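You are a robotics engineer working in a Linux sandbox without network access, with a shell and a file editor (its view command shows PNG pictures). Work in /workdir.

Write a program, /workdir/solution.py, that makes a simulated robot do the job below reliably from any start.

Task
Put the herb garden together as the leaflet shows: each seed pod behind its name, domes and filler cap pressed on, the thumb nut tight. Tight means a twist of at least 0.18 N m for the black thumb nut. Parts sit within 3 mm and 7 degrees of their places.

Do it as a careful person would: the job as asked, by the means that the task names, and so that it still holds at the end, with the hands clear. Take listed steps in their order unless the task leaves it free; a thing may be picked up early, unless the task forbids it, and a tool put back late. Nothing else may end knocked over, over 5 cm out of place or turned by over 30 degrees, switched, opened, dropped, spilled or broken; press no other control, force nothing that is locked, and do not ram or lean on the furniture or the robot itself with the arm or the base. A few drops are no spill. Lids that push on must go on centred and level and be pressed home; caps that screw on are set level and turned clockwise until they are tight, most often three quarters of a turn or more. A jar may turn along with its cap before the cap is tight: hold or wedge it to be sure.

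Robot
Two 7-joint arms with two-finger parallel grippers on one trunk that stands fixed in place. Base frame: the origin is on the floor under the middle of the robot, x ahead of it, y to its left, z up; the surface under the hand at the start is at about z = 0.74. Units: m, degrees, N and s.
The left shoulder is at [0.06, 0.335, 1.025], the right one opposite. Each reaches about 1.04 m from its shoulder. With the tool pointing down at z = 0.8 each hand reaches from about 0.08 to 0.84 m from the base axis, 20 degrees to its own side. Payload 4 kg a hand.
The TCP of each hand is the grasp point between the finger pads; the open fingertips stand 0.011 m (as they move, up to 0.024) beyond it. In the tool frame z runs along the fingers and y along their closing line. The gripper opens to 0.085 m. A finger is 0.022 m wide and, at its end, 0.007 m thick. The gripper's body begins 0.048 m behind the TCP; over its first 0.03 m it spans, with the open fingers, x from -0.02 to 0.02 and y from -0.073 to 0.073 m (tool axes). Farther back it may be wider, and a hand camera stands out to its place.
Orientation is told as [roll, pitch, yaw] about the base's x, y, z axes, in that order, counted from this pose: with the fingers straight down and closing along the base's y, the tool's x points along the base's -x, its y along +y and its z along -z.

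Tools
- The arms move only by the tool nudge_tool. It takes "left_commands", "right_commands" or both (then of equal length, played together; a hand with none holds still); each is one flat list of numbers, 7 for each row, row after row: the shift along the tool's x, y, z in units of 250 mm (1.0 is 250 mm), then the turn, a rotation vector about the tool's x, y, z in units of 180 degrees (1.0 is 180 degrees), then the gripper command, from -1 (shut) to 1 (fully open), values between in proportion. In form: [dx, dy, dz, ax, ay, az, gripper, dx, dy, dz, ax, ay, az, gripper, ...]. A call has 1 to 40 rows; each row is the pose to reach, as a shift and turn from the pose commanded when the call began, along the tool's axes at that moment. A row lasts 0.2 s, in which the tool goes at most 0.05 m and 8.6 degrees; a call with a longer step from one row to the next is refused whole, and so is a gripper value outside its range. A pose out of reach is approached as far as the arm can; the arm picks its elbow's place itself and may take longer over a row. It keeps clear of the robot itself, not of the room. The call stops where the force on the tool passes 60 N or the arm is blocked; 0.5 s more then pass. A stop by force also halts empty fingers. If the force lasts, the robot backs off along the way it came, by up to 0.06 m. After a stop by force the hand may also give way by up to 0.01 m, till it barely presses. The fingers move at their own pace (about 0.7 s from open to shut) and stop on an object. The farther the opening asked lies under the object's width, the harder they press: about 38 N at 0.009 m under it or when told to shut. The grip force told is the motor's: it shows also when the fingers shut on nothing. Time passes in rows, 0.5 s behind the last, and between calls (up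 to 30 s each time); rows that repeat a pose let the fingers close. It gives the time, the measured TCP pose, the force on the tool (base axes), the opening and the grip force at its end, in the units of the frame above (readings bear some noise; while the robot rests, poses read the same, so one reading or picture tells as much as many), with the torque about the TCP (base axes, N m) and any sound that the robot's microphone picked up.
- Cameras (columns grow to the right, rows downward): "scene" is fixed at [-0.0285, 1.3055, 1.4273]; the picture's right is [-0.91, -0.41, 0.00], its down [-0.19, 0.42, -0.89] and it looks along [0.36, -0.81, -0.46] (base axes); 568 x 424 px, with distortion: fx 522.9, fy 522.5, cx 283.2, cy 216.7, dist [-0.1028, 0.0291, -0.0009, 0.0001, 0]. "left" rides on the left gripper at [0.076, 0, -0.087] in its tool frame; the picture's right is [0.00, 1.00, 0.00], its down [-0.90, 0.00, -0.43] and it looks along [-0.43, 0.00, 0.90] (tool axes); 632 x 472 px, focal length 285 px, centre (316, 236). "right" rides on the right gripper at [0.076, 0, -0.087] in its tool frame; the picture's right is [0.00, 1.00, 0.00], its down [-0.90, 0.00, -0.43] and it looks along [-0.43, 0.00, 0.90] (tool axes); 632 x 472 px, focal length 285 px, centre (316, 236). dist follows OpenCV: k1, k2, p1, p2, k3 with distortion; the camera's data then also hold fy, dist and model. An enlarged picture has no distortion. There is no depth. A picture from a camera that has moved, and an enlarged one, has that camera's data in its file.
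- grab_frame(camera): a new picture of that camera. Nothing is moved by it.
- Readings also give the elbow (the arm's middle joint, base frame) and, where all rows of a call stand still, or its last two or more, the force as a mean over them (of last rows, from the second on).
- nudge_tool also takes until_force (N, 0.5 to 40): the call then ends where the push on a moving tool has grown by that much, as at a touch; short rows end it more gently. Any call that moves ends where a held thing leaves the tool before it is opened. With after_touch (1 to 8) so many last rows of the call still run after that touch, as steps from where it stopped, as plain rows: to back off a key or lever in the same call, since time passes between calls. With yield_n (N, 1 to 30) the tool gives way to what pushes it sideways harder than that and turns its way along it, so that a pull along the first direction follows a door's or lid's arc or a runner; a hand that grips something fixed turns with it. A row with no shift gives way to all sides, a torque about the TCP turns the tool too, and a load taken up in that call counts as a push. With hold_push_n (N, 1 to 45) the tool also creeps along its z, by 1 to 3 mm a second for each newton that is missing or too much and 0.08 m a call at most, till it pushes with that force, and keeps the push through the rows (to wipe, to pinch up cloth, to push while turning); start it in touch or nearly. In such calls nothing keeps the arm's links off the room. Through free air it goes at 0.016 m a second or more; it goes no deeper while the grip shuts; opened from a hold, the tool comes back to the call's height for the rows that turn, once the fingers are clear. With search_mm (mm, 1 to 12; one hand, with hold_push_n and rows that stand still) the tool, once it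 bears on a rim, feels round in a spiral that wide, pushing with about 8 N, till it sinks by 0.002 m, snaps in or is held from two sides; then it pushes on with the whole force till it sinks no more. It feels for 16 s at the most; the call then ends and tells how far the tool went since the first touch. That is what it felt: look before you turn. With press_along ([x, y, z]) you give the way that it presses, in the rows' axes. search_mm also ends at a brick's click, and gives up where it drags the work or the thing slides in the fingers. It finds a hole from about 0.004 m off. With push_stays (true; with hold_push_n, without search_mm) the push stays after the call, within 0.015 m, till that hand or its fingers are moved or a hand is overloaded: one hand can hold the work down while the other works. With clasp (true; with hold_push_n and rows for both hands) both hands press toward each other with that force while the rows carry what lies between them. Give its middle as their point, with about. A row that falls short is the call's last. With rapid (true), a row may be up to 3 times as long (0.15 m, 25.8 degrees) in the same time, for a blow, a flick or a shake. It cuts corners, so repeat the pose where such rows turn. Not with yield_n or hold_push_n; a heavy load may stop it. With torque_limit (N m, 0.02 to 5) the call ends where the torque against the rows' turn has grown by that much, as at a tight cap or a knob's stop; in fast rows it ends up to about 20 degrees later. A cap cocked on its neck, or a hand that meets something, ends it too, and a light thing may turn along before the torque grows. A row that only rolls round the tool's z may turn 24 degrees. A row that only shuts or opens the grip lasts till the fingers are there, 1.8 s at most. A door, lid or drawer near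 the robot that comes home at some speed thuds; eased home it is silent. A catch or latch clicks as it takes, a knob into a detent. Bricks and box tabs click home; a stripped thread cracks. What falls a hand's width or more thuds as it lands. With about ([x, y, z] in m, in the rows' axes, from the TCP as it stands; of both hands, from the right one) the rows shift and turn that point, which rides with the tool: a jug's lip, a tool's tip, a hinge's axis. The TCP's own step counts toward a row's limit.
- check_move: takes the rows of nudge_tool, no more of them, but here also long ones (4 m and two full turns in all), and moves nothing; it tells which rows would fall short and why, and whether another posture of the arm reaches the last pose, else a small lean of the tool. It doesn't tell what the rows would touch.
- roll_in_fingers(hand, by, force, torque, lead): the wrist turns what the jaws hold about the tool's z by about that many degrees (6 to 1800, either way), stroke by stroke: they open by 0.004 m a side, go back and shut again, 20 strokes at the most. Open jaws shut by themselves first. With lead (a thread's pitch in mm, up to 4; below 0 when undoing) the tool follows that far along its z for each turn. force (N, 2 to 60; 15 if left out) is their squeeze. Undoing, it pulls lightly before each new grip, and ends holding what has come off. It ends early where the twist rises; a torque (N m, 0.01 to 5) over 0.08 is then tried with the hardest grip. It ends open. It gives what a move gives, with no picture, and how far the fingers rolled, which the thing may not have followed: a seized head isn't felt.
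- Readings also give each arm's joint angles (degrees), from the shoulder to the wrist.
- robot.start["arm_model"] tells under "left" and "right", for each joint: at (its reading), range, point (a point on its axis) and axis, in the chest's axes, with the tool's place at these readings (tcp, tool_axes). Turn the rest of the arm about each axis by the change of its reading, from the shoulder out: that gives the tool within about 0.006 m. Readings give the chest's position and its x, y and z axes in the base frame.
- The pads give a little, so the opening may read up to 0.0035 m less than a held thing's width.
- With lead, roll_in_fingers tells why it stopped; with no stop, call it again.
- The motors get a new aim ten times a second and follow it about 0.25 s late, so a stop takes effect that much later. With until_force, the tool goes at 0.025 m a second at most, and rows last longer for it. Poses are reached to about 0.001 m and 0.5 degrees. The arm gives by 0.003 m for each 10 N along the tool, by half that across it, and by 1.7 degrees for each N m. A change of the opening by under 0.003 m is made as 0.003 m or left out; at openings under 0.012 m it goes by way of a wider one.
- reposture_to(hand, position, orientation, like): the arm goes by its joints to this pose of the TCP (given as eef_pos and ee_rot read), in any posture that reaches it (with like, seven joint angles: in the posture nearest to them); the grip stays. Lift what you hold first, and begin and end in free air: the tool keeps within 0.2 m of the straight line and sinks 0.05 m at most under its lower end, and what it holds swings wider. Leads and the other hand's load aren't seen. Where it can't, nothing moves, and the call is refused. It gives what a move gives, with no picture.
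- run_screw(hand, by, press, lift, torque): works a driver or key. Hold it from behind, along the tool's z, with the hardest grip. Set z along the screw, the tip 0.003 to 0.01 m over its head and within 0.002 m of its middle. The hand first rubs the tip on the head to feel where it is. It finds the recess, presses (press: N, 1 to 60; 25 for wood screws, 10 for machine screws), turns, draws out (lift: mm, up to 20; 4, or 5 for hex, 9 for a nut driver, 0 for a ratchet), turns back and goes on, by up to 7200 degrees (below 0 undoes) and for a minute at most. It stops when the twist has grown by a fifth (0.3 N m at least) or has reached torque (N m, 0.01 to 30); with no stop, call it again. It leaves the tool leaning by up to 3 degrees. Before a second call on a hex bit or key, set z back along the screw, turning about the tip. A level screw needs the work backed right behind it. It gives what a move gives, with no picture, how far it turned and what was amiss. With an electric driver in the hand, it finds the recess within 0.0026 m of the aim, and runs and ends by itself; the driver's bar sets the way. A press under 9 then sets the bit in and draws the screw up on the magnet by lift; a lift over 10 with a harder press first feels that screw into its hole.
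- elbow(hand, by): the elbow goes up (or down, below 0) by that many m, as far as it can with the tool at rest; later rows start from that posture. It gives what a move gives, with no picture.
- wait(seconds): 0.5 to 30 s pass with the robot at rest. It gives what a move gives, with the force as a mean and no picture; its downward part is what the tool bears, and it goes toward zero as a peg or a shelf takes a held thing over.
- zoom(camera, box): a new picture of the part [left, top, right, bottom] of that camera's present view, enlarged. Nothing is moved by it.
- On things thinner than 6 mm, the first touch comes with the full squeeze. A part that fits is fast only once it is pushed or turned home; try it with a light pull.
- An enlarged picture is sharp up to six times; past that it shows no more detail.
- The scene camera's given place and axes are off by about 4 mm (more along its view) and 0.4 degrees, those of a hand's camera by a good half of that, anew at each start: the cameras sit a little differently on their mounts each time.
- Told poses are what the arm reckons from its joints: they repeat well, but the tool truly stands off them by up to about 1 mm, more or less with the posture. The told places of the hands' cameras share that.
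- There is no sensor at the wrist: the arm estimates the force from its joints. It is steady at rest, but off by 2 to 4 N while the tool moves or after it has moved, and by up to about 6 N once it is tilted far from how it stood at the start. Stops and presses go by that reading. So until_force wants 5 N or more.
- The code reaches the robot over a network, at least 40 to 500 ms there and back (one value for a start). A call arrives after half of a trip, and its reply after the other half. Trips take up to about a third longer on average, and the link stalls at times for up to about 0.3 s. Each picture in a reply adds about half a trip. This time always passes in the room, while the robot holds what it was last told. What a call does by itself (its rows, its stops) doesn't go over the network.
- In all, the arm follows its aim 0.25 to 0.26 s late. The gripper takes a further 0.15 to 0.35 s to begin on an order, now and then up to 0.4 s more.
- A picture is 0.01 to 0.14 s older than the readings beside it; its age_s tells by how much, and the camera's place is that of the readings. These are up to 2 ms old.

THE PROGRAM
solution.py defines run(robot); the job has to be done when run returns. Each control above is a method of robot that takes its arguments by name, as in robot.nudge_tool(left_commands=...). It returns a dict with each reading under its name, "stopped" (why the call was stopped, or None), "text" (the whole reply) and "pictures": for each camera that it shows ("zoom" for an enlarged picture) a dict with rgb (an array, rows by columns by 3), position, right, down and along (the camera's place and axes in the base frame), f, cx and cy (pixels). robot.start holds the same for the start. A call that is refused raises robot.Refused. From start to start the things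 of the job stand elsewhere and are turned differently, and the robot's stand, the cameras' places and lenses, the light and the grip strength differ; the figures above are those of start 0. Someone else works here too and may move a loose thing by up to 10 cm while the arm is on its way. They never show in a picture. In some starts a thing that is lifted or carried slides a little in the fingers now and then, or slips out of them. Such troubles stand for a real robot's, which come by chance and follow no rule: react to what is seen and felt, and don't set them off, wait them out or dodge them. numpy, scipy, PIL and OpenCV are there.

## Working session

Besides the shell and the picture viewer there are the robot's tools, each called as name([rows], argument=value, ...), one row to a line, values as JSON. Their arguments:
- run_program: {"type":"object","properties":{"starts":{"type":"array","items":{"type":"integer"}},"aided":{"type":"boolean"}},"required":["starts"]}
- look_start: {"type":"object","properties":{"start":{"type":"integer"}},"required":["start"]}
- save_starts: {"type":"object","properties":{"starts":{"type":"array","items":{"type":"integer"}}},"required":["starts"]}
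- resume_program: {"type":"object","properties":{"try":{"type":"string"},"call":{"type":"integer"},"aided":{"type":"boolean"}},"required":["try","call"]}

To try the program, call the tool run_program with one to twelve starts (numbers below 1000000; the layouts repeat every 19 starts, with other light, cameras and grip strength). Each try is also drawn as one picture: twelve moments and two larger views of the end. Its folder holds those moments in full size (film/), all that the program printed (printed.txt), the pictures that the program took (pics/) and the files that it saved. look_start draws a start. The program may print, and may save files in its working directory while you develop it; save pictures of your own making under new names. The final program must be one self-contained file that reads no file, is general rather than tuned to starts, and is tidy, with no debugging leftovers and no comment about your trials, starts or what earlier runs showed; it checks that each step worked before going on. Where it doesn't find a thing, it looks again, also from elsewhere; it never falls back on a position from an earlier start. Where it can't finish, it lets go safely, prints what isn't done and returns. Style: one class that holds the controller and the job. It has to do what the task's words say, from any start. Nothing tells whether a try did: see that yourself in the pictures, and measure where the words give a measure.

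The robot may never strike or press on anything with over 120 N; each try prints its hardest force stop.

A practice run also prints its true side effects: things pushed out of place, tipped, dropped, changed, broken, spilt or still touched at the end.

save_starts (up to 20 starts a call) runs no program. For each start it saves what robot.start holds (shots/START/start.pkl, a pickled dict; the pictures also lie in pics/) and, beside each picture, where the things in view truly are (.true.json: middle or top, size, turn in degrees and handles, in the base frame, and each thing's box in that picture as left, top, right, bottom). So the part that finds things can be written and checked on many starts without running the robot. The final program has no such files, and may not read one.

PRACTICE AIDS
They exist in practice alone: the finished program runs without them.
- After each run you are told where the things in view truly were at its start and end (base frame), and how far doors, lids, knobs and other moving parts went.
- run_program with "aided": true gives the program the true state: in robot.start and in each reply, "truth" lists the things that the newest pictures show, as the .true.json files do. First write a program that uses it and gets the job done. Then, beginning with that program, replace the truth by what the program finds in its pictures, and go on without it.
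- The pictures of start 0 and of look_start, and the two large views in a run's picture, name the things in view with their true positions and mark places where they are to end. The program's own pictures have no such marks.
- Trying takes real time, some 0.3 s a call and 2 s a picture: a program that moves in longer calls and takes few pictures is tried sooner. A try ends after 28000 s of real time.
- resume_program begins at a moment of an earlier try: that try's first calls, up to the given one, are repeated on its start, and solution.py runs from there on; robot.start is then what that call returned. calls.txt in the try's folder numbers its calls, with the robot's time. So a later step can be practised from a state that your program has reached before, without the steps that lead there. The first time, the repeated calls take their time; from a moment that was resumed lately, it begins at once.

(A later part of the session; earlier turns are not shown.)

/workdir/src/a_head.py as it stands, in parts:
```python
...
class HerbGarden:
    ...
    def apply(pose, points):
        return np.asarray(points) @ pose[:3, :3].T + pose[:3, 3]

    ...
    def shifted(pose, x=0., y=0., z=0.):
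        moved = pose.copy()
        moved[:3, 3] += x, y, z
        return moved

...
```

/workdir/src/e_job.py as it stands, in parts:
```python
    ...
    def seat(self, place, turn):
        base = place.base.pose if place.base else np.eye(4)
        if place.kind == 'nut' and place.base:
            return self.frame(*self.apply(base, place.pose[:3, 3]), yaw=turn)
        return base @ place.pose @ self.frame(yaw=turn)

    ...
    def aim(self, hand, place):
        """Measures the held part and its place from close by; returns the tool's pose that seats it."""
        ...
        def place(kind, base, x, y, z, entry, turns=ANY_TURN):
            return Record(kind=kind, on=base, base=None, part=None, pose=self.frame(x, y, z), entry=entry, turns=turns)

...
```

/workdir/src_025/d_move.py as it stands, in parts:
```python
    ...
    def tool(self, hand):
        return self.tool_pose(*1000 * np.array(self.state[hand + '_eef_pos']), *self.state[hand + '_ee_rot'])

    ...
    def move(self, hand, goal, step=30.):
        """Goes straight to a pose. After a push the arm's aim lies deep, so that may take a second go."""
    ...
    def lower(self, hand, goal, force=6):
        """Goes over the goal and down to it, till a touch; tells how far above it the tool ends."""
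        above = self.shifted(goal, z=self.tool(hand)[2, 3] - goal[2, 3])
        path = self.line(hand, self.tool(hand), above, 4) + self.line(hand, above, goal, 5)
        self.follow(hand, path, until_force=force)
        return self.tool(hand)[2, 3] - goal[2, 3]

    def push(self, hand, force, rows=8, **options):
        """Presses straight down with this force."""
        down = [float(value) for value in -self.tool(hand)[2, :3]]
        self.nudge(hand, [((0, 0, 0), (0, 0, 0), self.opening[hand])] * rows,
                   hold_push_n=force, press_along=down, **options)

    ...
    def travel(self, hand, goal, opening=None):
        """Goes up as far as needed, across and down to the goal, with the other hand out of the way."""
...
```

resume_program(try="027_start102", call=360, aided=true)

```text
start 102: the program ran to its end; ended at 621 s after 1 calls; force stops 0; side effects: herb knob is still touched; picture: runs/032_start102/film.png
truly, at the start (base frame, m): herb trough middle [0.711, -0.078, 0.776], turned 4.0 degrees; grey planter deck middle [0.463, 0.027, 0.755], turned -91.0 degrees; net basket middle [0.456, -0.234, 0.768], turned 153.0 degrees; green basil pod middle [0.557, -0.348, 0.767], turned -123.0 degrees; net basket middle [0.453, -0.489, 0.768], turned -7.0 degrees; purple chive pod middle [0.418, -0.307, 0.767], turned 138.0 degrees; net basket middle [0.586, -0.243, 0.768], turned 112.0 degrees; yellow dill pod middle [0.656, -0.233, 0.767], turned -116.0 degrees; net basket middle [0.757, -0.402, 0.768], turned -104.0 degrees; red thyme pod middle [0.488, -0.347, 0.767], turned -154.0 degrees; orange dipstick middle [0.609, 0.205, 0.775], turned 157.0 degrees; lamp post middle [0.67, 0.245, 0.836], turned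 -90.0 degrees; white lamp hood middle [0.516, 0.464, 0.75], turned 16.0 degrees; clear dome middle [0.391, -0.405, 0.758], turned -79.0 degrees; clear dome middle [0.507, -0.415, 0.758], turned -84.0 degrees; clear dome middle [0.597, -0.435, 0.758], turned -77.0 degrees
truly, at the end (base frame, m): herb trough middle [0.551, -0.059, 0.776], turned 4.0 degrees; grey planter deck middle [0.552, -0.078, 0.819], turned 4.0 degrees; net basket middle [0.504, -0.089, 0.798], turned 156.0 degrees; green basil pod middle [0.438, -0.093, 0.813], turned -90.0 degrees; net basket middle [0.437, -0.093, 0.798], turned 43.0 degrees; purple chive pod middle [0.504, -0.088, 0.813], turned 156.0 degrees; net basket middle [0.603, -0.082, 0.798], turned 114.0 degrees; yellow dill pod middle [0.604, -0.082, 0.813], turned -98.0 degrees; net basket middle [0.668, -0.079, 0.798], turned -71.0 degrees; red thyme pod middle [0.669, -0.078, 0.813], turned -136.0 degrees; orange dipstick middle [0.468, -0.047, 0.795], turned 85.0 degrees; lamp post middle [0.548, 0.0, 0.861], turned -87.0 degrees; white lamp hood middle [0.548, -0.047, 0.93], turned -1.0 degrees; clear dome middle [0.437, -0.093, 0.837], turned -31.0 degrees; clear dome middle [0.504, -0.089, 0.837], turned -51.0 degrees; clear dome middle [0.603, -0.082, 0.837], turned -44.0 degrees
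['t: 620.5', 'left_eef_pos: [0.5464, -0.0029, 0.9682]', 'left_ee_rot: [0.4, -0.2, 34.9]', 'left_ft_force: [0.7, 0.4, 2.4]', 'left_wrist_torque: [0.23, 0.45, 0.25]', 'left_finger_gap: 0.0291', 'left_grip_force: 18.0', 'left_joint angles: [11.3, 55.5, -65.3, 57.2, 48.7, 91.4, 84.0]']
herb trough [0.551, -0.059, 0.776] 4.0 0
lamp post [0.548, 0.0, 0.861] -87.0 1
white lamp hood [0.548, -0.047, 0.93] -1.0 1
```

resume_program(try="027_start102", call=362, aided=true)

```text
start 102: the program ran to its end; ended at 623 s after 1 calls; force stops 0; side effects: herb knob is still touched; picture: runs/033_start102/film.png
truly, at the start (base frame, m): herb trough middle [0.711, -0.078, 0.776], turned 4.0 degrees; grey planter deck middle [0.463, 0.027, 0.755], turned -91.0 degrees; net basket middle [0.456, -0.234, 0.768], turned 153.0 degrees; green basil pod middle [0.557, -0.348, 0.767], turned -123.0 degrees; net basket middle [0.453, -0.489, 0.768], turned -7.0 degrees; purple chive pod middle [0.418, -0.307, 0.767], turned 138.0 degrees; net basket middle [0.586, -0.243, 0.768], turned 112.0 degrees; yellow dill pod middle [0.656, -0.233, 0.767], turned -116.0 degrees; net basket middle [0.757, -0.402, 0.768], turned -104.0 degrees; red thyme pod middle [0.488, -0.347, 0.767], turned -154.0 degrees; orange dipstick middle [0.609, 0.205, 0.775], turned 157.0 degrees; lamp post middle [0.67, 0.245, 0.836], turned -90.0 degrees; white lamp hood middle [0.516, 0.464, 0.75], turned 16.0 degrees; clear dome middle [0.391, -0.405, 0.758], turned -79.0 degrees; clear dome middle [0.507, -0.415, 0.758], turned -84.0 degrees; clear dome middle [0.597, -0.435, 0.758], turned -77.0 degrees
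truly, at the end (base frame, m): herb trough middle [0.551, -0.059, 0.776], turned 4.0 degrees; grey planter deck middle [0.552, -0.078, 0.819], turned 4.0 degrees; net basket middle [0.504, -0.089, 0.798], turned 156.0 degrees; green basil pod middle [0.438, -0.093, 0.813], turned -90.0 degrees; net basket middle [0.437, -0.093, 0.798], turned 43.0 degrees; purple chive pod middle [0.504, -0.088, 0.813], turned 156.0 degrees; net basket middle [0.603, -0.082, 0.798], turned 114.0 degrees; yellow dill pod middle [0.604, -0.082, 0.813], turned -98.0 degrees; net basket middle [0.668, -0.079, 0.798], turned -71.0 degrees; red thyme pod middle [0.669, -0.078, 0.813], turned -136.0 degrees; orange dipstick middle [0.468, -0.047, 0.795], turned 85.0 degrees; lamp post middle [0.547, 0.0, 0.861], turned -89.0 degrees; white lamp hood middle [0.546, -0.047, 0.93], turned -3.0 degrees; clear dome middle [0.437, -0.093, 0.837], turned -31.0 degrees; clear dome middle [0.504, -0.089, 0.837], turned -51.0 degrees; clear dome middle [0.603, -0.082, 0.837], turned -44.0 degrees
['t: 623.2', 'left_eef_pos: [0.5464, -0.0016, 0.9682]', 'left_ee_rot: [0.7, 0.0, 16.1]', 'left_ft_force: [0.2, 4.1, 1.9]', 'left_wrist_torque: [-0.03, 0.6, 0.59]', 'left_finger_gap: 0.0296', 'left_grip_force: 34.8', 'left_joint angles: [10.9, 56.5, -67.7, 57.0, 50.7, 92.7, 102.1]']
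herb trough [0.551, -0.059, 0.776] 4.0 0
lamp post [0.547, 0.0, 0.861] -89.0 1
white lamp hood [0.546, -0.047, 0.93] -3.0 1
```

resume_program(try="027_start102", call=363, aided=true)

```text
start 102: the program ran to its end; ended at 625 s after 1 calls; force stops 0; side effects: none; picture: runs/034_start102/film.png
truly, at the start (base frame, m): herb trough middle [0.711, -0.078, 0.776], turned 4.0 degrees; grey planter deck middle [0.463, 0.027, 0.755], turned -91.0 degrees; net basket middle [0.456, -0.234, 0.768], turned 153.0 degrees; green basil pod middle [0.557, -0.348, 0.767], turned -123.0 degrees; net basket middle [0.453, -0.489, 0.768], turned -7.0 degrees; purple chive pod middle [0.418, -0.307, 0.767], turned 138.0 degrees; net basket middle [0.586, -0.243, 0.768], turned 112.0 degrees; yellow dill pod middle [0.656, -0.233, 0.767], turned -116.0 degrees; net basket middle [0.757, -0.402, 0.768], turned -104.0 degrees; red thyme pod middle [0.488, -0.347, 0.767], turned -154.0 degrees; orange dipstick middle [0.609, 0.205, 0.775], turned 157.0 degrees; lamp post middle [0.67, 0.245, 0.836], turned -90.0 degrees; white lamp hood middle [0.516, 0.464, 0.75], turned 16.0 degrees; clear dome middle [0.391, -0.405, 0.758], turned -79.0 degrees; clear dome middle [0.507, -0.415, 0.758], turned -84.0 degrees; clear dome middle [0.597, -0.435, 0.758], turned -77.0 degrees
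truly, at the end (base frame, m): herb trough middle [0.551, -0.059, 0.776], turned 4.0 degrees; grey planter deck middle [0.552, -0.078, 0.819], turned 4.0 degrees; net basket middle [0.504, -0.089, 0.798], turned 156.0 degrees; green basil pod middle [0.438, -0.093, 0.813], turned -90.0 degrees; net basket middle [0.437, -0.093, 0.798], turned 43.0 degrees; purple chive pod middle [0.504, -0.088, 0.813], turned 156.0 degrees; net basket middle [0.603, -0.082, 0.798], turned 114.0 degrees; yellow dill pod middle [0.604, -0.082, 0.813], turned -98.0 degrees; net basket middle [0.668, -0.079, 0.798], turned -71.0 degrees; red thyme pod middle [0.669, -0.078, 0.813], turned -136.0 degrees; orange dipstick middle [0.468, -0.047, 0.795], turned 85.0 degrees; lamp post middle [0.546, -0.001, 0.861], turned -86.0 degrees; white lamp hood middle [0.547, -0.049, 0.929], turned 0.0 degrees; clear dome middle [0.437, -0.093, 0.837], turned -31.0 degrees; clear dome middle [0.504, -0.089, 0.837], turned -51.0 degrees; clear dome middle [0.603, -0.082, 0.837], turned -44.0 degrees
['t: 625.2', 'left_eef_pos: [0.5461, -0.0012, 0.9682]', 'left_ee_rot: [0.6, 0.0, 16.4]', 'left_ft_force: [4.4, 0.5, 0.5]', 'left_mean force: [3.96, 0.64, 0.62]', 'left_wrist_torque: [-0.03, 0.61, 0.08]', 'left_finger_gap: 0.0419', 'left_grip_force: 0.0', 'left_joint angles: [10.7, 56.4, -67.7, 57.4, 50.5, 92.4, 101.7]']
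herb trough [0.551, -0.059, 0.776] 4.0 0
lamp post [0.546, -0.001, 0.861] -86.0 1
white lamp hood [0.547, -0.049, 0.929] 0.0 1
```

resume_program(try="027_start102", call=367, aided=true)

```text
start 102: the program ran to its end; ended at 637 s after 1 calls; force stops 0; side effects: herb knob is still touched; picture: runs/035_start102/film.png
truly, at the start (base frame, m): herb trough middle [0.711, -0.078, 0.776], turned 4.0 degrees; grey planter deck middle [0.463, 0.027, 0.755], turned -91.0 degrees; net basket middle [0.456, -0.234, 0.768], turned 153.0 degrees; green basil pod middle [0.557, -0.348, 0.767], turned -123.0 degrees; net basket middle [0.453, -0.489, 0.768], turned -7.0 degrees; purple chive pod middle [0.418, -0.307, 0.767], turned 138.0 degrees; net basket middle [0.586, -0.243, 0.768], turned 112.0 degrees; yellow dill pod middle [0.656, -0.233, 0.767], turned -116.0 degrees; net basket middle [0.757, -0.402, 0.768], turned -104.0 degrees; red thyme pod middle [0.488, -0.347, 0.767], turned -154.0 degrees; orange dipstick middle [0.609, 0.205, 0.775], turned 157.0 degrees; lamp post middle [0.67, 0.245, 0.836], turned -90.0 degrees; white lamp hood middle [0.516, 0.464, 0.75], turned 16.0 degrees; clear dome middle [0.391, -0.405, 0.758], turned -79.0 degrees; clear dome middle [0.507, -0.415, 0.758], turned -84.0 degrees; clear dome middle [0.597, -0.435, 0.758], turned -77.0 degrees
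truly, at the end (base frame, m): herb trough middle [0.552, -0.058, 0.776], turned 3.0 degrees; grey planter deck middle [0.554, -0.076, 0.819], turned 3.0 degrees; net basket middle [0.505, -0.087, 0.798], turned 155.0 degrees; green basil pod middle [0.439, -0.09, 0.813], turned -90.0 degrees; net basket middle [0.439, -0.09, 0.798], turned 42.0 degrees; purple chive pod middle [0.506, -0.086, 0.813], turned 155.0 degrees; net basket middle [0.604, -0.081, 0.798], turned 114.0 degrees; yellow dill pod middle [0.605, -0.081, 0.813], turned -99.0 degrees; net basket middle [0.669, -0.079, 0.798], turned -72.0 degrees; red thyme pod middle [0.67, -0.078, 0.813], turned -137.0 degrees; orange dipstick middle [0.469, -0.045, 0.795], turned 85.0 degrees; lamp post middle [0.551, 0.002, 0.861], turned -87.0 degrees; white lamp hood middle [0.552, -0.045, 0.93], turned -1.0 degrees; clear dome middle [0.439, -0.09, 0.837], turned -32.0 degrees; clear dome middle [0.505, -0.087, 0.837], turned -52.0 degrees; clear dome middle [0.604, -0.081, 0.837], turned -45.0 degrees
['t: 637.2', 'left_eef_pos: [0.5435, -0.0051, 0.9678]', 'left_ee_rot: [0.5, 0.0, 33.5]', 'left_ft_force: [-4.3, -2.1, 1.8]', 'left_wrist_torque: [0.43, 0.41, 0.34]', 'left_finger_gap: 0.0296', 'left_grip_force: 17.8', 'left_joint angles: [12.0, 54.4, -62.3, 57.3, 46.0, 90.2, 86.3]']
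herb trough [0.552, -0.058, 0.776] 3.0 0
lamp post [0.551, 0.002, 0.861] -87.0 2
white lamp hood [0.552, -0.045, 0.93] -1.0 2
```

resume_program(try="027_start102", call=369, aided=true)

```text
start 102: the program ran to its end; ended at 641 s after 1 calls; force stops 0; side effects: herb knob is still touched; picture: runs/036_start102/film.png
truly, at the start (base frame, m): herb trough middle [0.711, -0.078, 0.776], turned 4.0 degrees; grey planter deck middle [0.463, 0.027, 0.755], turned -91.0 degrees; net basket middle [0.456, -0.234, 0.768], turned 153.0 degrees; green basil pod middle [0.557, -0.348, 0.767], turned -123.0 degrees; net basket middle [0.453, -0.489, 0.768], turned -7.0 degrees; purple chive pod middle [0.418, -0.307, 0.767], turned 138.0 degrees; net basket middle [0.586, -0.243, 0.768], turned 112.0 degrees; yellow dill pod middle [0.656, -0.233, 0.767], turned -116.0 degrees; net basket middle [0.757, -0.402, 0.768], turned -104.0 degrees; red thyme pod middle [0.488, -0.347, 0.767], turned -154.0 degrees; orange dipstick middle [0.609, 0.205, 0.775], turned 157.0 degrees; lamp post middle [0.67, 0.245, 0.836], turned -90.0 degrees; white lamp hood middle [0.516, 0.464, 0.75], turned 16.0 degrees; clear dome middle [0.391, -0.405, 0.758], turned -79.0 degrees; clear dome middle [0.507, -0.415, 0.758], turned -84.0 degrees; clear dome middle [0.597, -0.435, 0.758], turned -77.0 degrees
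truly, at the end (base frame, m): herb trough middle [0.557, -0.055, 0.776], turned 1.0 degrees; grey planter deck middle [0.558, -0.074, 0.819], turned 1.0 degrees; net basket middle [0.508, -0.082, 0.798], turned 153.0 degrees; green basil pod middle [0.442, -0.084, 0.813], turned -93.0 degrees; net basket middle [0.442, -0.083, 0.798], turned 40.0 degrees; purple chive pod middle [0.509, -0.082, 0.813], turned 153.0 degrees; net basket middle [0.608, -0.081, 0.798], turned 112.0 degrees; yellow dill pod middle [0.609, -0.081, 0.813], turned -101.0 degrees; net basket middle [0.673, -0.08, 0.798], turned -74.0 degrees; red thyme pod middle [0.674, -0.08, 0.813], turned -139.0 degrees; orange dipstick middle [0.475, -0.039, 0.795], turned 82.0 degrees; lamp post middle [0.558, 0.003, 0.861], turned -89.0 degrees; white lamp hood middle [0.558, -0.045, 0.929], turned -2.0 degrees; clear dome middle [0.442, -0.083, 0.837], turned -34.0 degrees; clear dome middle [0.508, -0.082, 0.837], turned -54.0 degrees; clear dome middle [0.608, -0.081, 0.837], turned -47.0 degrees
['t: 640.6', 'left_eef_pos: [0.5439, -0.0027, 0.9682]', 'left_ee_rot: [0.6, -0.2, 12.8]', 'left_ft_force: [-3.3, 3.1, 3.8]', 'left_wrist_torque: [0.24, 0.51, -0.15]', 'left_finger_gap: 0.0264', 'left_grip_force: 33.0', 'left_joint angles: [11.2, 55.3, -65.2, 57.8, 48.5, 91.1, 105.8]']
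herb trough [0.557, -0.055, 0.776] 1.0 0
lamp post [0.558, 0.003, 0.861] -89.0 2
white lamp hood [0.558, -0.045, 0.929] -2.0 2
```

resume_program(try="027_start102", call=374, aided=true)

```text
start 102: the program ran to its end; ended at 653 s after 1 calls; force stops 0; side effects: herb knob is still touched; picture: runs/037_start102/film.png
truly, at the start (base frame, m): herb trough middle [0.711, -0.078, 0.776], turned 4.0 degrees; grey planter deck middle [0.463, 0.027, 0.755], turned -91.0 degrees; net basket middle [0.456, -0.234, 0.768], turned 153.0 degrees; green basil pod middle [0.557, -0.348, 0.767], turned -123.0 degrees; net basket middle [0.453, -0.489, 0.768], turned -7.0 degrees; purple chive pod middle [0.418, -0.307, 0.767], turned 138.0 degrees; net basket middle [0.586, -0.243, 0.768], turned 112.0 degrees; yellow dill pod middle [0.656, -0.233, 0.767], turned -116.0 degrees; net basket middle [0.757, -0.402, 0.768], turned -104.0 degrees; red thyme pod middle [0.488, -0.347, 0.767], turned -154.0 degrees; orange dipstick middle [0.609, 0.205, 0.775], turned 157.0 degrees; lamp post middle [0.67, 0.245, 0.836], turned -90.0 degrees; white lamp hood middle [0.516, 0.464, 0.75], turned 16.0 degrees; clear dome middle [0.391, -0.405, 0.758], turned -79.0 degrees; clear dome middle [0.507, -0.415, 0.758], turned -84.0 degrees; clear dome middle [0.597, -0.435, 0.758], turned -77.0 degrees
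truly, at the end (base frame, m): herb trough middle [0.559, -0.06, 0.776], turned 0.0 degrees; grey planter deck middle [0.56, -0.078, 0.819], turned 0.0 degrees; net basket middle [0.51, -0.086, 0.798], turned 152.0 degrees; green basil pod middle [0.444, -0.086, 0.813], turned -94.0 degrees; net basket middle [0.444, -0.085, 0.798], turned 39.0 degrees; purple chive pod middle [0.511, -0.085, 0.813], turned 152.0 degrees; net basket middle [0.61, -0.086, 0.798], turned 110.0 degrees; yellow dill pod middle [0.611, -0.086, 0.813], turned -102.0 degrees; net basket middle [0.675, -0.087, 0.798], turned -75.0 degrees; red thyme pod middle [0.676, -0.086, 0.813], turned -140.0 degrees; orange dipstick middle [0.477, -0.042, 0.795], turned 81.0 degrees; lamp post middle [0.561, -0.002, 0.861], turned -90.0 degrees; white lamp hood middle [0.56, -0.05, 0.929], turned -4.0 degrees; clear dome middle [0.444, -0.085, 0.837], turned -35.0 degrees; clear dome middle [0.51, -0.086, 0.837], turned -55.0 degrees; clear dome middle [0.61, -0.086, 0.837], turned -48.0 degrees
['t: 652.4', 'left_eef_pos: [0.5419, -0.0014, 0.9672]', 'left_ee_rot: [-0.8, -0.7, 167.6]', 'left_ft_force: [-0.1, 1.6, 1.4]', 'left_wrist_torque: [0.37, 0.46, -0.1]', 'left_finger_gap: 0.0243', 'left_grip_force: 1.1', 'left_joint angles: [23.9, 44.4, -24.6, 58.5, 17.5, 81.3, -32.6]', 'stopped in row 6 (left hand): the held thing left the tool; the commanded pose is now the measured one']
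herb trough [0.559, -0.06, 0.776] 0.0 0
lamp post [0.561, -0.002, 0.861] -90.0 2
white lamp hood [0.56, -0.05, 0.929] -4.0 2
```

```bash
cd /workdir; cat > dk.py <<'EOF'
import re,glob,sys,numpy as np
for f in sorted(glob.glob('runs/0%s_start*/log.txt'%sys.argv[1])):
    L=open(f).read().split('\n')
    end=next((i for i,l in enumerate(L) if 'install deck' in l),None)
    if end is None: continue
    i=max(i for i in range(end) if ' locate_held ' in L[i]); hz=float(L[i].split('[')[1].split(',')[2])
    j=next(k for k in range(i,end) if ' insert ' in L[k])
    rows=[l for l in L[i:j] if '  . ' in l]
    out=[]
    for l in rows[1:]:
        v=[eval(x) for x in re.findall(r'\[[-\d., ]+\]',l)[:3]]
        out.append(f"z{v[0][2]-hz-804:.1f} r{v[1][:2]} Fz{v[2][2]}{' STOP' if 'stopped' in l else ''}{' SEARCH' if 'search' in l else ''}")
    print(f[5:16],L[i].split('[')[1].split(']')[0],'|',*out)
EOF
python dk.py '2[015]'; grep -l torque_limit src*/*.py *.py | head
```

```text
020_start20 1.0, 0.3, 35.0, 179.7, -0.3, -90.0 | z14.8 r[-0.3, -0.2] Fz-0.9 z0.7 r[-0.2, -0.3] Fz2.6 STOP
020_start37 12.5, 0.2, 36.1, -145.2, -0.0, 89.7 | z14.3 r[0.2, -35.0] Fz-4.0 z8.5 r[0.3, -34.9] Fz-1.1 STOP z0.7 r[-0.1, -32.8] Fz-1.0 STOP SEARCH z0.7 r[-0.1, -32.8] Fz1.8
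021_start57 0.9, -0.6, 36.3, 179.8, -0.1, -89.9 | z14.0 r[0.0, -0.4] Fz-2.5 z7.9 r[0.0, -0.2] Fz-1.8 STOP z-0.3 r[-0.7, -0.4] Fz-0.2 STOP SEARCH z-0.3 r[-0.7, -0.4] Fz1.0
021_start58 -1.3, -0.2, 36.0, -179.7, -0.0, -89.9 | z15.2 r[-0.3, 0.1] Fz-1.4 z0.1 r[0.1, 0.2] Fz0.7 STOP
021_start59 5.0, 1.1, 36.7, -172.4, -0.1, 90.1 | z14.0 r[-0.1, -7.7] Fz-0.7 z4.4 r[-0.6, -7.5] Fz1.9 STOP z-0.3 r[0.4, -8.1] Fz1.4 STOP SEARCH z-0.5 r[0.3, -8.1] Fz2.5
021_start60 0.0, 0.9, 35.5, 179.4, 0.1, 89.9 | z15.2 r[-0.3, 0.7] Fz-2.4 z0.3 r[-0.1, 0.4] Fz-0.2 STOP
021_start61 0.1, 0.7, 35.1, 179.6, -0.0, 90.0 | z14.0 r[0.0, 0.7] Fz1.1 z7.7 r[0.0, -0.1] Fz-0.6 STOP z-0.9 r[0.2, 0.8] Fz10.5 SEARCH z-1.0 r[0.2, 0.8] Fz10.5
021_start62 0.1, -0.8, 36.5, 179.5, -0.0, 89.9 | z15.3 r[0.3, 0.7] Fz-1.7 z0.2 r[-0.1, 0.1] Fz0.6 STOP
021_start63 -0.8, 0.0, 36.0, 179.8, 0.0, -90.1 | z14.3 r[0.3, -0.2] Fz-2.0 z8.1 r[-0.1, -0.3] Fz-0.8 STOP z-1.2 r[-0.5, 0.5] Fz6.4 SEARCH z-1.2 r[-0.4, 0.4] Fz1.6 STOP
021_start64 -1.2, 0.2, 36.2, 179.7, 0.1, 90.0 | z15.2 r[0.0, 0.1] Fz-0.7 z8.3 r[-0.1, 0.5] Fz2.8 STOP z0.8 r[1.8, 3.2] Fz1.8 STOP SEARCH z0.6 r[1.7, 3.0] Fz5.7
021_start65 -0.6, 1.1, 36.5, 179.5, 0.0, 89.8 | z14.9 r[0.0, 0.7] Fz0.1 z7.6 r[-0.2, 0.7] Fz-0.3 STOP z-1.6 r[0.1, 0.6] Fz6.4 SEARCH z-1.6 r[0.1, 0.5] Fz8.8
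021_start66 -0.2, 0.5, 36.3, 179.9, 0.1, 90.2 | z15.2 r[-0.3, 0.3] Fz-0.7 z0.1 r[0.1, 0.0] Fz1.1 STOP
021_start67 -0.2, -0.2, 35.9, 179.9, -0.1, 90.0 | z14.7 r[0.0, 0.2] Fz-1.7 z-0.2 r[0.1, 0.0] Fz1.2
021_start68 0.8, 0.9, 35.9, 179.6, 0.2, 90.1 | z15.0 r[-0.1, 0.3] Fz-0.7 z-0.2 r[-0.2, 0.6] Fz1.9
025_start69 -1.3, 0.8, 36.0, 179.6, 0.4, 90.0 | z14.8 r[-0.7, 0.6] Fz-1.2 z-0.1 r[-0.2, 0.1] Fz2.7
025_start70 0.6, -0.7, 35.7, 180.0, 0.1, -90.1 | z14.1 r[0.1, 0.2] Fz-0.3 z0.0 r[0.1, 0.1] Fz3.5
025_start71 0.0, -0.3, 36.0, 179.5, 0.1, 90.0 | z15.1 r[0.0, 0.6] Fz-1.0 z0.2 r[0.1, 0.3] Fz0.7 STOP
025_start72 0.3, -0.7, 35.2, 179.9, 0.1, 90.2 | z14.8 r[0.1, 0.2] Fz-1.0 z1.4 r[-0.1, -0.3] Fz-1.8 STOP
025_start73 0.2, -0.1, 39.9, 179.8, -0.2, 89.9 | z15.2 r[0.3, 0.7] Fz-1.0 z0.2 r[0.0, 0.1] Fz2.2
025_start74 1.2, 0.9, 35.7, 179.9, 0.0, -90.1 | z14.8 r[0.5, 0.0] Fz-2.5 z0.0 r[0.1, -0.3] Fz1.3
025_start75 2.1, -0.4, 33.6, -179.8, 0.2, -90.1 | z15.0 r[0.2, 0.3] Fz-1.7 z10.0 r[0.2, 0.3] Fz-0.9 STOP z1.6 r[0.4, 1.6] Fz-0.8 STOP SEARCH z1.6 r[0.3, 1.6] Fz3.5
025_start76 0.5, 0.0, 36.4, 179.9, 0.1, -90.1 | z14.6 r[0.1, 0.2] Fz-0.6 z7.0 r[0.0, -0.6] Fz-0.8 STOP z-1.3 r[0.4, -1.6] Fz1.4 STOP SEARCH z-1.3 r[0.4, -1.7] Fz1.8
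025_start77 2.3, -1.0, 35.6, 179.6, -0.1, -90.1 | z15.3 r[0.1, -0.2] Fz-0.9 z0.4 r[-0.2, -0.4] Fz2.5
025_start78 5.5, 0.2, 42.1, -173.4, 0.0, 90.3 | z16.2 r[0.1, -6.6] Fz-1.2 z1.1 r[0.0, -6.6] Fz3.5
025_start79 -1.1, -0.6, 36.6, 179.8, -0.2, 90.0 | z15.9 r[0.0, 0.5] Fz-1.3 z-0.4 r[0.1, 0.0] Fz4.1
025_start80 0.5, 0.5, 34.5, -180.0, 0.1, 89.4 | z14.0 r[-0.1, 0.0] Fz-1.1 z0.7 r[0.0, 0.0] Fz2.5
```

```bash
cd /workdir; cat > src/x_deck.py <<'EOF'
class Done(Exception): pass
class X(Dev):
    def ends(s,hand):
        hold=s.held[hand]; e=np.array([(-158,0,0),(158,0,0.)])
        return (s.apply(s.tool(hand)@hold.pose,e)-s.apply(hold.seat,e))[:,2].round(1).tolist()
    def tr(s):
        T={t['name'].split()[-1]:t for t in s.robot.grab_frame(camera='scene').get('truth',[])}
        d,t=T['deck'],T['trough']; off=(np.array(d['centre'])-t['centre'])*1000; a=np.radians(t['yaw'])
        return f"TRUE along{off[0]*np.cos(a)+off[1]*np.sin(a):.1f} across{-off[0]*np.sin(a)+off[1]*np.cos(a)+18.5:.1f} z{d['centre'][2]*1000-819:.0f} ft{d['foot_top_z']} tilt{d['tilt']}"
    def insert(s,hand,place):
        for dx,dy in((0,0),(1,0),(-1,0),(2,0),(-2,0),(3,0),(-3,0),(2,1.5),(-2,-1.5),(0,2),(0,-2)):
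            goal=s.aim(hand,place); seat=s.held[hand].seat
            goal=s.shifted(goal,*(seat[:2,:2]@(dx,dy)))
            s.travel(hand,s.shifted(goal,z=place.entry+16)); s.move(hand,s.shifted(goal,z=place.entry+7))
            goal=s.shifted(goal,z=-2); s.lower(hand,goal); e=s.ends(hand)
            print(dx,dy,e,s.tr(),end=' | ')
            if max(e)>4:
                s.push(hand,10,2,search_mm=4)
                s.lower(hand,s.shifted(s.tool(hand),z=goal[2,3]-s.tool(hand)[2,3]))
                print('search',s.ends(hand),s.tr(),end='')
            print()
        raise Done
def run(robot):
    try: X(robot).run()
    except Done: pass
    except Exception: print(traceback.format_exc()[-400:])
EOF
sh mk.sh z_dev.py x_deck.py
```

```text
(no output)
```

run_program(starts=[95,99,64], aided=true)

```text
start 95: the program ran to its end; ended at 277 s after 137 calls; force stops 0; side effects: herb deck is still touched; picture: runs/038_start95/film.png
truly, at the start (base frame, m): herb trough middle [0.508, 0.116, 0.776], turned -90.0 degrees; grey planter deck middle [0.336, 0.11, 0.755], turned -93.0 degrees; net basket middle [0.421, -0.404, 0.768], turned 58.0 degrees; green basil pod middle [0.598, -0.109, 0.767], turned -70.0 degrees; net basket middle [0.51, -0.161, 0.768], turned 64.0 degrees; purple chive pod middle [0.283, -0.244, 0.767], turned -117.0 degrees; net basket middle [0.679, -0.051, 0.768], turned -68.0 degrees; yellow dill pod middle [0.672, -0.137, 0.767], turned -124.0 degrees; net basket middle [0.335, -0.111, 0.768], turned -69.0 degrees; red thyme pod middle [0.324, -0.18, 0.767], turned -107.0 degrees; orange dipstick middle [0.628, 0.187, 0.775], turned -150.0 degrees; lamp post middle [0.57, 0.345, 0.836], turned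 -90.0 degrees; white lamp hood middle [0.517, 0.524, 0.75], turned -32.0 degrees; clear dome middle [0.403, -0.23, 0.758], turned -85.0 degrees; clear dome middle [0.396, -0.306, 0.758], turned -92.0 degrees; clear dome middle [0.477, -0.302, 0.758], turned -89.0 degrees
truly, at the end (base frame, m): herb trough middle [0.514, 0.108, 0.776], turned -89.0 degrees; grey planter deck middle [0.494, 0.108, 0.819], turned -89.0 degrees; net basket middle [0.421, -0.404, 0.768], turned 58.0 degrees; green basil pod middle [0.598, -0.109, 0.767], turned -70.0 degrees; net basket middle [0.51, -0.161, 0.768], turned 64.0 degrees; purple chive pod middle [0.283, -0.244, 0.767], turned -117.0 degrees; net basket middle [0.679, -0.051, 0.768], turned -68.0 degrees; yellow dill pod middle [0.672, -0.137, 0.767], turned -124.0 degrees; net basket middle [0.335, -0.111, 0.768], turned -69.0 degrees; red thyme pod middle [0.324, -0.18, 0.767], turned -107.0 degrees; orange dipstick middle [0.628, 0.187, 0.775], turned -150.0 degrees; lamp post middle [0.57, 0.345, 0.836], turned -90.0 degrees; white lamp hood middle [0.517, 0.524, 0.75], turned -32.0 degrees; clear dome middle [0.403, -0.23, 0.758], turned -85.0 degrees; clear dome middle [0.396, -0.306, 0.758], turned -92.0 degrees; clear dome middle [0.477, -0.302, 0.758], turned -89.0 degrees
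0 0 [2.8, 6.3] TRUE along1.0 across-0.5 z5 ft[0.805, 0.842] tilt1 | search [-0.7, 0.0] TRUE along-1.0 across1.5 z0 ft[0.804, 0.834] tilt0
1 0 [1.7, 5.7] TRUE along3.0 across0.5 z4 ft[0.804, 0.842] tilt1 | search [-1.0, -0.2] TRUE along-1.0 across0.5 z0 ft[0.804, 0.834] tilt0
-1 0 [-0.3, 0.1] TRUE along-1.0 across-0.5 z0 ft[0.804, 0.834] tilt0 | 
2 0 [7.2, 8.4] TRUE along2.0 across1.5 z8 ft[0.812, 0.842] tilt0 | search [-1.9, 1.0] TRUE along-1.0 across-1.5 z0 ft[0.804, 0.834] tilt0
-2 0 [10.7, 6.3] TRUE along-2.0 across-0.5 z5 ft[0.805, 0.842] tilt1 | search [1.4, 5.8] TRUE along-1.0 across0.5 z0 ft[0.804, 0.834] tilt0
3 0 [3.6, 5.8] TRUE along4.0 across-0.5 z4 ft[0.804, 0.842] tilt1 | search [-26.7, 23.2] TRUE along14.0 across-0.5 z-2 ft[0.772, 0.862] tilt11
-3 0 [7.7, 8.7] TRUE along-2.0 across-0.5 z8 ft[0.812, 0.842] tilt0 | search [23.6, -27.0] TRUE along-11.3 across1.7 z-2 ft[0.771, 0.864] tilt12
2 1.5 [7.4, 7.7] TRUE along3.7 across3.4 z8 ft[0.812, 0.842] tilt0 | search [-0.4, -1.2] TRUE along-0.0 across-0.5 z0 ft[0.804, 0.834] tilt0
-2 -1.5 [8.8, 8.0] TRUE along-2.0 across-1.5 z8 ft[0.812, 0.842] tilt0 | search [1.5, -1.6] TRUE along1.0 across0.5 z0 ft[0.804, 0.834] tilt0
0 2 [8.5, 8.1] TRUE along1.0 across1.5 z7 ft[0.811, 0.842] tilt1 | search [0.5, -1.0] TRUE along1.0 across0.5 z0 ft[0.804, 0.834] tilt0
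0 -2 [8.3, 7.9] TRUE along0.4 across-2.5 z7 ft[0.811, 0.842] tilt1 | search [0.1, -1.5] TRUE along-0.3 across-1.5 z0 ft[0.804, 0.834] tilt0

start 99: the program ran to its end; ended at 379 s after 187 calls; force stops 0; side effects: herb deck is still touched; picture: runs/038_start99/film.png
truly, at the start (base frame, m): herb trough middle [0.674, 0.126, 0.776], turned -86.0 degrees; grey planter deck middle [0.498, 0.095, 0.755], turned -88.0 degrees; net basket middle [0.584, -0.431, 0.768], turned 98.0 degrees; green basil pod middle [0.657, -0.201, 0.767], turned -79.0 degrees; net basket middle [0.869, 0.051, 0.768], turned -89.0 degrees; purple chive pod middle [0.439, -0.18, 0.767], turned 58.0 degrees; net basket middle [0.815, -0.075, 0.768], turned -158.0 degrees; yellow dill pod middle [0.728, -0.223, 0.767], turned 175.0 degrees; net basket middle [0.628, -0.119, 0.768], turned -128.0 degrees; red thyme pod middle [0.491, -0.138, 0.767], turned -96.0 degrees; orange dipstick middle [0.812, 0.144, 0.775], turned -173.0 degrees; lamp post middle [0.72, 0.345, 0.836], turned -90.0 degrees; white lamp hood middle [0.659, 0.509, 0.75], turned -155.0 degrees; clear dome middle [0.473, -0.323, 0.758], turned -74.0 degrees; clear dome middle [0.568, -0.272, 0.758], turned -90.0 degrees; clear dome middle [0.646, -0.293, 0.758], turned -19.0 degrees
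truly, at the end (base frame, m): herb trough middle [0.663, 0.127, 0.776], turned -86.0 degrees; grey planter deck middle [0.483, 0.08, 0.755], turned 90.0 degrees; net basket middle [0.584, -0.431, 0.768], turned 98.0 degrees; green basil pod middle [0.657, -0.201, 0.767], turned -79.0 degrees; net basket middle [0.869, 0.051, 0.768], turned -89.0 degrees; purple chive pod middle [0.439, -0.18, 0.767], turned 58.0 degrees; net basket middle [0.815, -0.075, 0.768], turned -158.0 degrees; yellow dill pod middle [0.728, -0.223, 0.767], turned 175.0 degrees; net basket middle [0.628, -0.119, 0.768], turned -128.0 degrees; red thyme pod middle [0.491, -0.138, 0.767], turned -96.0 degrees; orange dipstick middle [0.812, 0.144, 0.775], turned -173.0 degrees; lamp post middle [0.72, 0.345, 0.836], turned -90.0 degrees; white lamp hood middle [0.659, 0.509, 0.75], turned -155.0 degrees; clear dome middle [0.473, -0.323, 0.758], turned -74.0 degrees; clear dome middle [0.568, -0.272, 0.758], turned -90.0 degrees; clear dome middle [0.646, -0.293, 0.758], turned -19.0 degrees
0 0 [0.5, 0.7] TRUE along0.7 across0.4 z0 ft[0.804, 0.834] tilt0 | 
1 0 [-0.1, -0.3] TRUE along0.7 across0.4 z0 ft[0.804, 0.834] tilt0 | 
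-1 0 [7.5, 6.7] TRUE along-2.3 across0.6 z7 ft[0.81, 0.842] tilt0 | search [-1.6, -0.2] TRUE along-1.0 across-0.5 z0 ft[0.804, 0.834] tilt0
2 0 [7.8, 8.2] TRUE along2.1 across1.4 z8 ft[0.812, 0.842] tilt0 | search [-0.4, -0.5] TRUE along-0.9 across1.5 z0 ft[0.804, 0.834] tilt0
-2 0 [6.3, 1.7] TRUE along-1.9 across0.6 z4 ft[0.804, 0.842] tilt1 | search [-3.2, 1.6] TRUE along0.0 across-0.5 z0 ft[0.804, 0.834] tilt0
3 0 [1.7, 6.0] TRUE along4.1 across0.3 z4 ft[0.804, 0.842] tilt1 | search [0.4, -3.0] TRUE along0.0 across-0.5 z0 ft[0.804, 0.834] tilt0
-3 0 [6.3, 1.7] TRUE along-1.9 across0.6 z4 ft[0.804, 0.842] tilt1 | search [-3.0, 0.1] TRUE along-0.3 across0.5 z0 ft[0.804, 0.834] tilt0
2 1.5 [7.6, 8.1] TRUE along1.7 across1.5 z8 ft[0.812, 0.842] tilt0 | search [0.4, -0.8] TRUE along-1.3 across0.5 z0 ft[0.804, 0.834] tilt0
-2 -1.5 [8.0, 7.7] TRUE along-3.3 across-0.4 z8 ft[0.81, 0.843] tilt1 | search [-0.1, -0.4] TRUE along0.7 across0.4 z0 ft[0.804, 0.834] tilt0
Trying again, as the deck cannot be brought to its place as it is held.
0 0 [0.0, -0.2] TRUE along34.1 across-167.3 z-64 ft[0.74, 0.771] tilt1 | 
1 0 [0.4, 0.9] TRUE along33.2 across-166.3 z-64 ft[0.74, 0.77] tilt0 | 
-1 0 [0.8, 1.3] TRUE along35.2 across-166.4 z-64 ft[0.74, 0.77] tilt0 | 
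2 0 [0.1, 0.1] TRUE along32.2 across-166.2 z-64 ft[0.74, 0.77] tilt0 | 
-2 0 [-0.5, -0.2] TRUE along36.2 across-166.5 z-64 ft[0.74, 0.77] tilt0 | 
3 0 [0.0, -0.3] TRUE along32.2 across-166.2 z-64 ft[0.74, 0.771] tilt0 | 
-3 0 [5.1, 5.0] TRUE along37.2 across-166.5 z-64 ft[0.74, 0.77] tilt0 | search [3.1, 4.2] TRUE along39.1 across-167.7 z-64 ft[0.74, 0.77] tilt0
2 1.5 [0.0, 0.7] TRUE along33.1 across-168.3 z-64 ft[0.74, 0.77] tilt0 | 
-2 -1.5 [-0.5, -0.3] TRUE along36.3 across-165.5 z-64 ft[0.74, 0.77] tilt0 | 
0 2 [0.4, 0.2] TRUE along35.0 across-169.4 z-64 ft[0.74, 0.77] tilt0 | 
0 -2 [-0.0, 0.1] TRUE along34.3 across-164.3 z-64 ft[0.74, 0.77] tilt0 |

start 64: the program ran to its end; ended at 303 s after 132 calls; force stops 0; side effects: herb deck is still touched; picture: runs/038_start64/film.png
truly, at the start (base frame, m): herb trough middle [0.711, -0.078, 0.776], turned 4.0 degrees; grey planter deck middle [0.463, 0.027, 0.755], turned -91.0 degrees; net basket middle [0.456, -0.234, 0.768], turned 153.0 degrees; green basil pod middle [0.557, -0.348, 0.767], turned -123.0 degrees; net basket middle [0.452, -0.489, 0.768], turned -7.0 degrees; purple chive pod middle [0.418, -0.307, 0.767], turned 138.0 degrees; net basket middle [0.586, -0.243, 0.768], turned 112.0 degrees; yellow dill pod middle [0.656, -0.233, 0.767], turned -116.0 degrees; net basket middle [0.757, -0.403, 0.768], turned -104.0 degrees; red thyme pod middle [0.488, -0.347, 0.767], turned -154.0 degrees; orange dipstick middle [0.609, 0.205, 0.775], turned 157.0 degrees; lamp post middle [0.67, 0.245, 0.836], turned -90.0 degrees; white lamp hood middle [0.516, 0.464, 0.75], turned 16.0 degrees; clear dome middle [0.391, -0.405, 0.758], turned -79.0 degrees; clear dome middle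 [0.507, -0.415, 0.758], turned -84.0 degrees; clear dome middle [0.597, -0.435, 0.758], turned -77.0 degrees
truly, at the end (base frame, m): herb trough middle [0.704, -0.085, 0.776], turned 0.0 degrees; grey planter deck middle [0.702, -0.104, 0.819], turned 0.0 degrees; net basket middle [0.456, -0.234, 0.768], turned 153.0 degrees; green basil pod middle [0.557, -0.348, 0.767], turned -123.0 degrees; net basket middle [0.452, -0.489, 0.768], turned -7.0 degrees; purple chive pod middle [0.418, -0.307, 0.767], turned 138.0 degrees; net basket middle [0.586, -0.243, 0.768], turned 112.0 degrees; yellow dill pod middle [0.656, -0.233, 0.767], turned -116.0 degrees; net basket middle [0.757, -0.403, 0.768], turned -104.0 degrees; red thyme pod middle [0.488, -0.347, 0.767], turned -154.0 degrees; orange dipstick middle [0.609, 0.205, 0.775], turned 157.0 degrees; lamp post middle [0.67, 0.245, 0.836], turned -90.0 degrees; white lamp hood middle [0.516, 0.464, 0.75], turned 16.0 degrees; clear dome middle [0.507, -0.415, 0.758], turned -84.0 degrees; clear dome middle [0.597, -0.435, 0.758], turned -77.0 degrees; clear dome middle [0.647, -0.328, 0.758], turned -85.0 degrees
0 0 [0.8, 0.1] TRUE along-0.3 across0.5 z0 ft[0.804, 0.834] tilt0 | 
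1 0 [0.2, 0.7] TRUE along0.7 across0.4 z0 ft[0.804, 0.834] tilt0 | 
-1 0 [0.4, 1.0] TRUE along-1.3 across0.5 z0 ft[0.804, 0.834] tilt0 | 
2 0 [2.0, 6.0] TRUE along2.7 across0.3 z4 ft[0.804, 0.842] tilt1 | search [1.0, -2.7] TRUE along-0.7 across-0.5 z0 ft[0.804, 0.834] tilt0
-2 0 [6.0, 2.0] TRUE along-4.6 across0.8 z4 ft[0.804, 0.842] tilt1 | search [22.7, -27.9] TRUE along-15.4 across-0.5 z-2 ft[0.773, 0.86] tilt11
3 0 [2.2, 6.7] TRUE along3.8 across1.2 z4 ft[0.804, 0.842] tilt1 | search [-27.5, 25.3] TRUE along9.8 across0.8 z-2 ft[0.772, 0.863] tilt11
-3 0 [5.2, 2.6] TRUE along-4.3 across-0.2 z4 ft[0.804, 0.842] tilt1 | search [22.0, -27.2] TRUE along-15.4 across-0.5 z-3 ft[0.772, 0.86] tilt11
2 1.5 [8.0, 8.0] TRUE along1.8 across1.3 z8 ft[0.812, 0.842] tilt0 | search [2.3, -2.6] TRUE along1.7 across0.3 z0 ft[0.804, 0.834] tilt0
-2 -1.5 [5.8, 2.9] TRUE along-3.4 across-1.3 z4 ft[0.804, 0.842] tilt1 | search [22.7, -26.9] TRUE along-12.4 across-1.7 z-2 ft[0.774, 0.86] tilt10
0 2 [6.1, 6.9] TRUE along0.9 across2.4 z7 ft[0.81, 0.842] tilt1 | search [-0.9, -1.7] TRUE along-0.6 across0.5 z0 ft[0.804, 0.834] tilt0
0 -2 [8.3, 7.5] TRUE along-0.4 across-2.5 z8 ft[0.811, 0.843] tilt1 | search [-1.7, 0.2] TRUE along-2.0 across-0.5 z0 ft[0.804, 0.834] tilt0
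```

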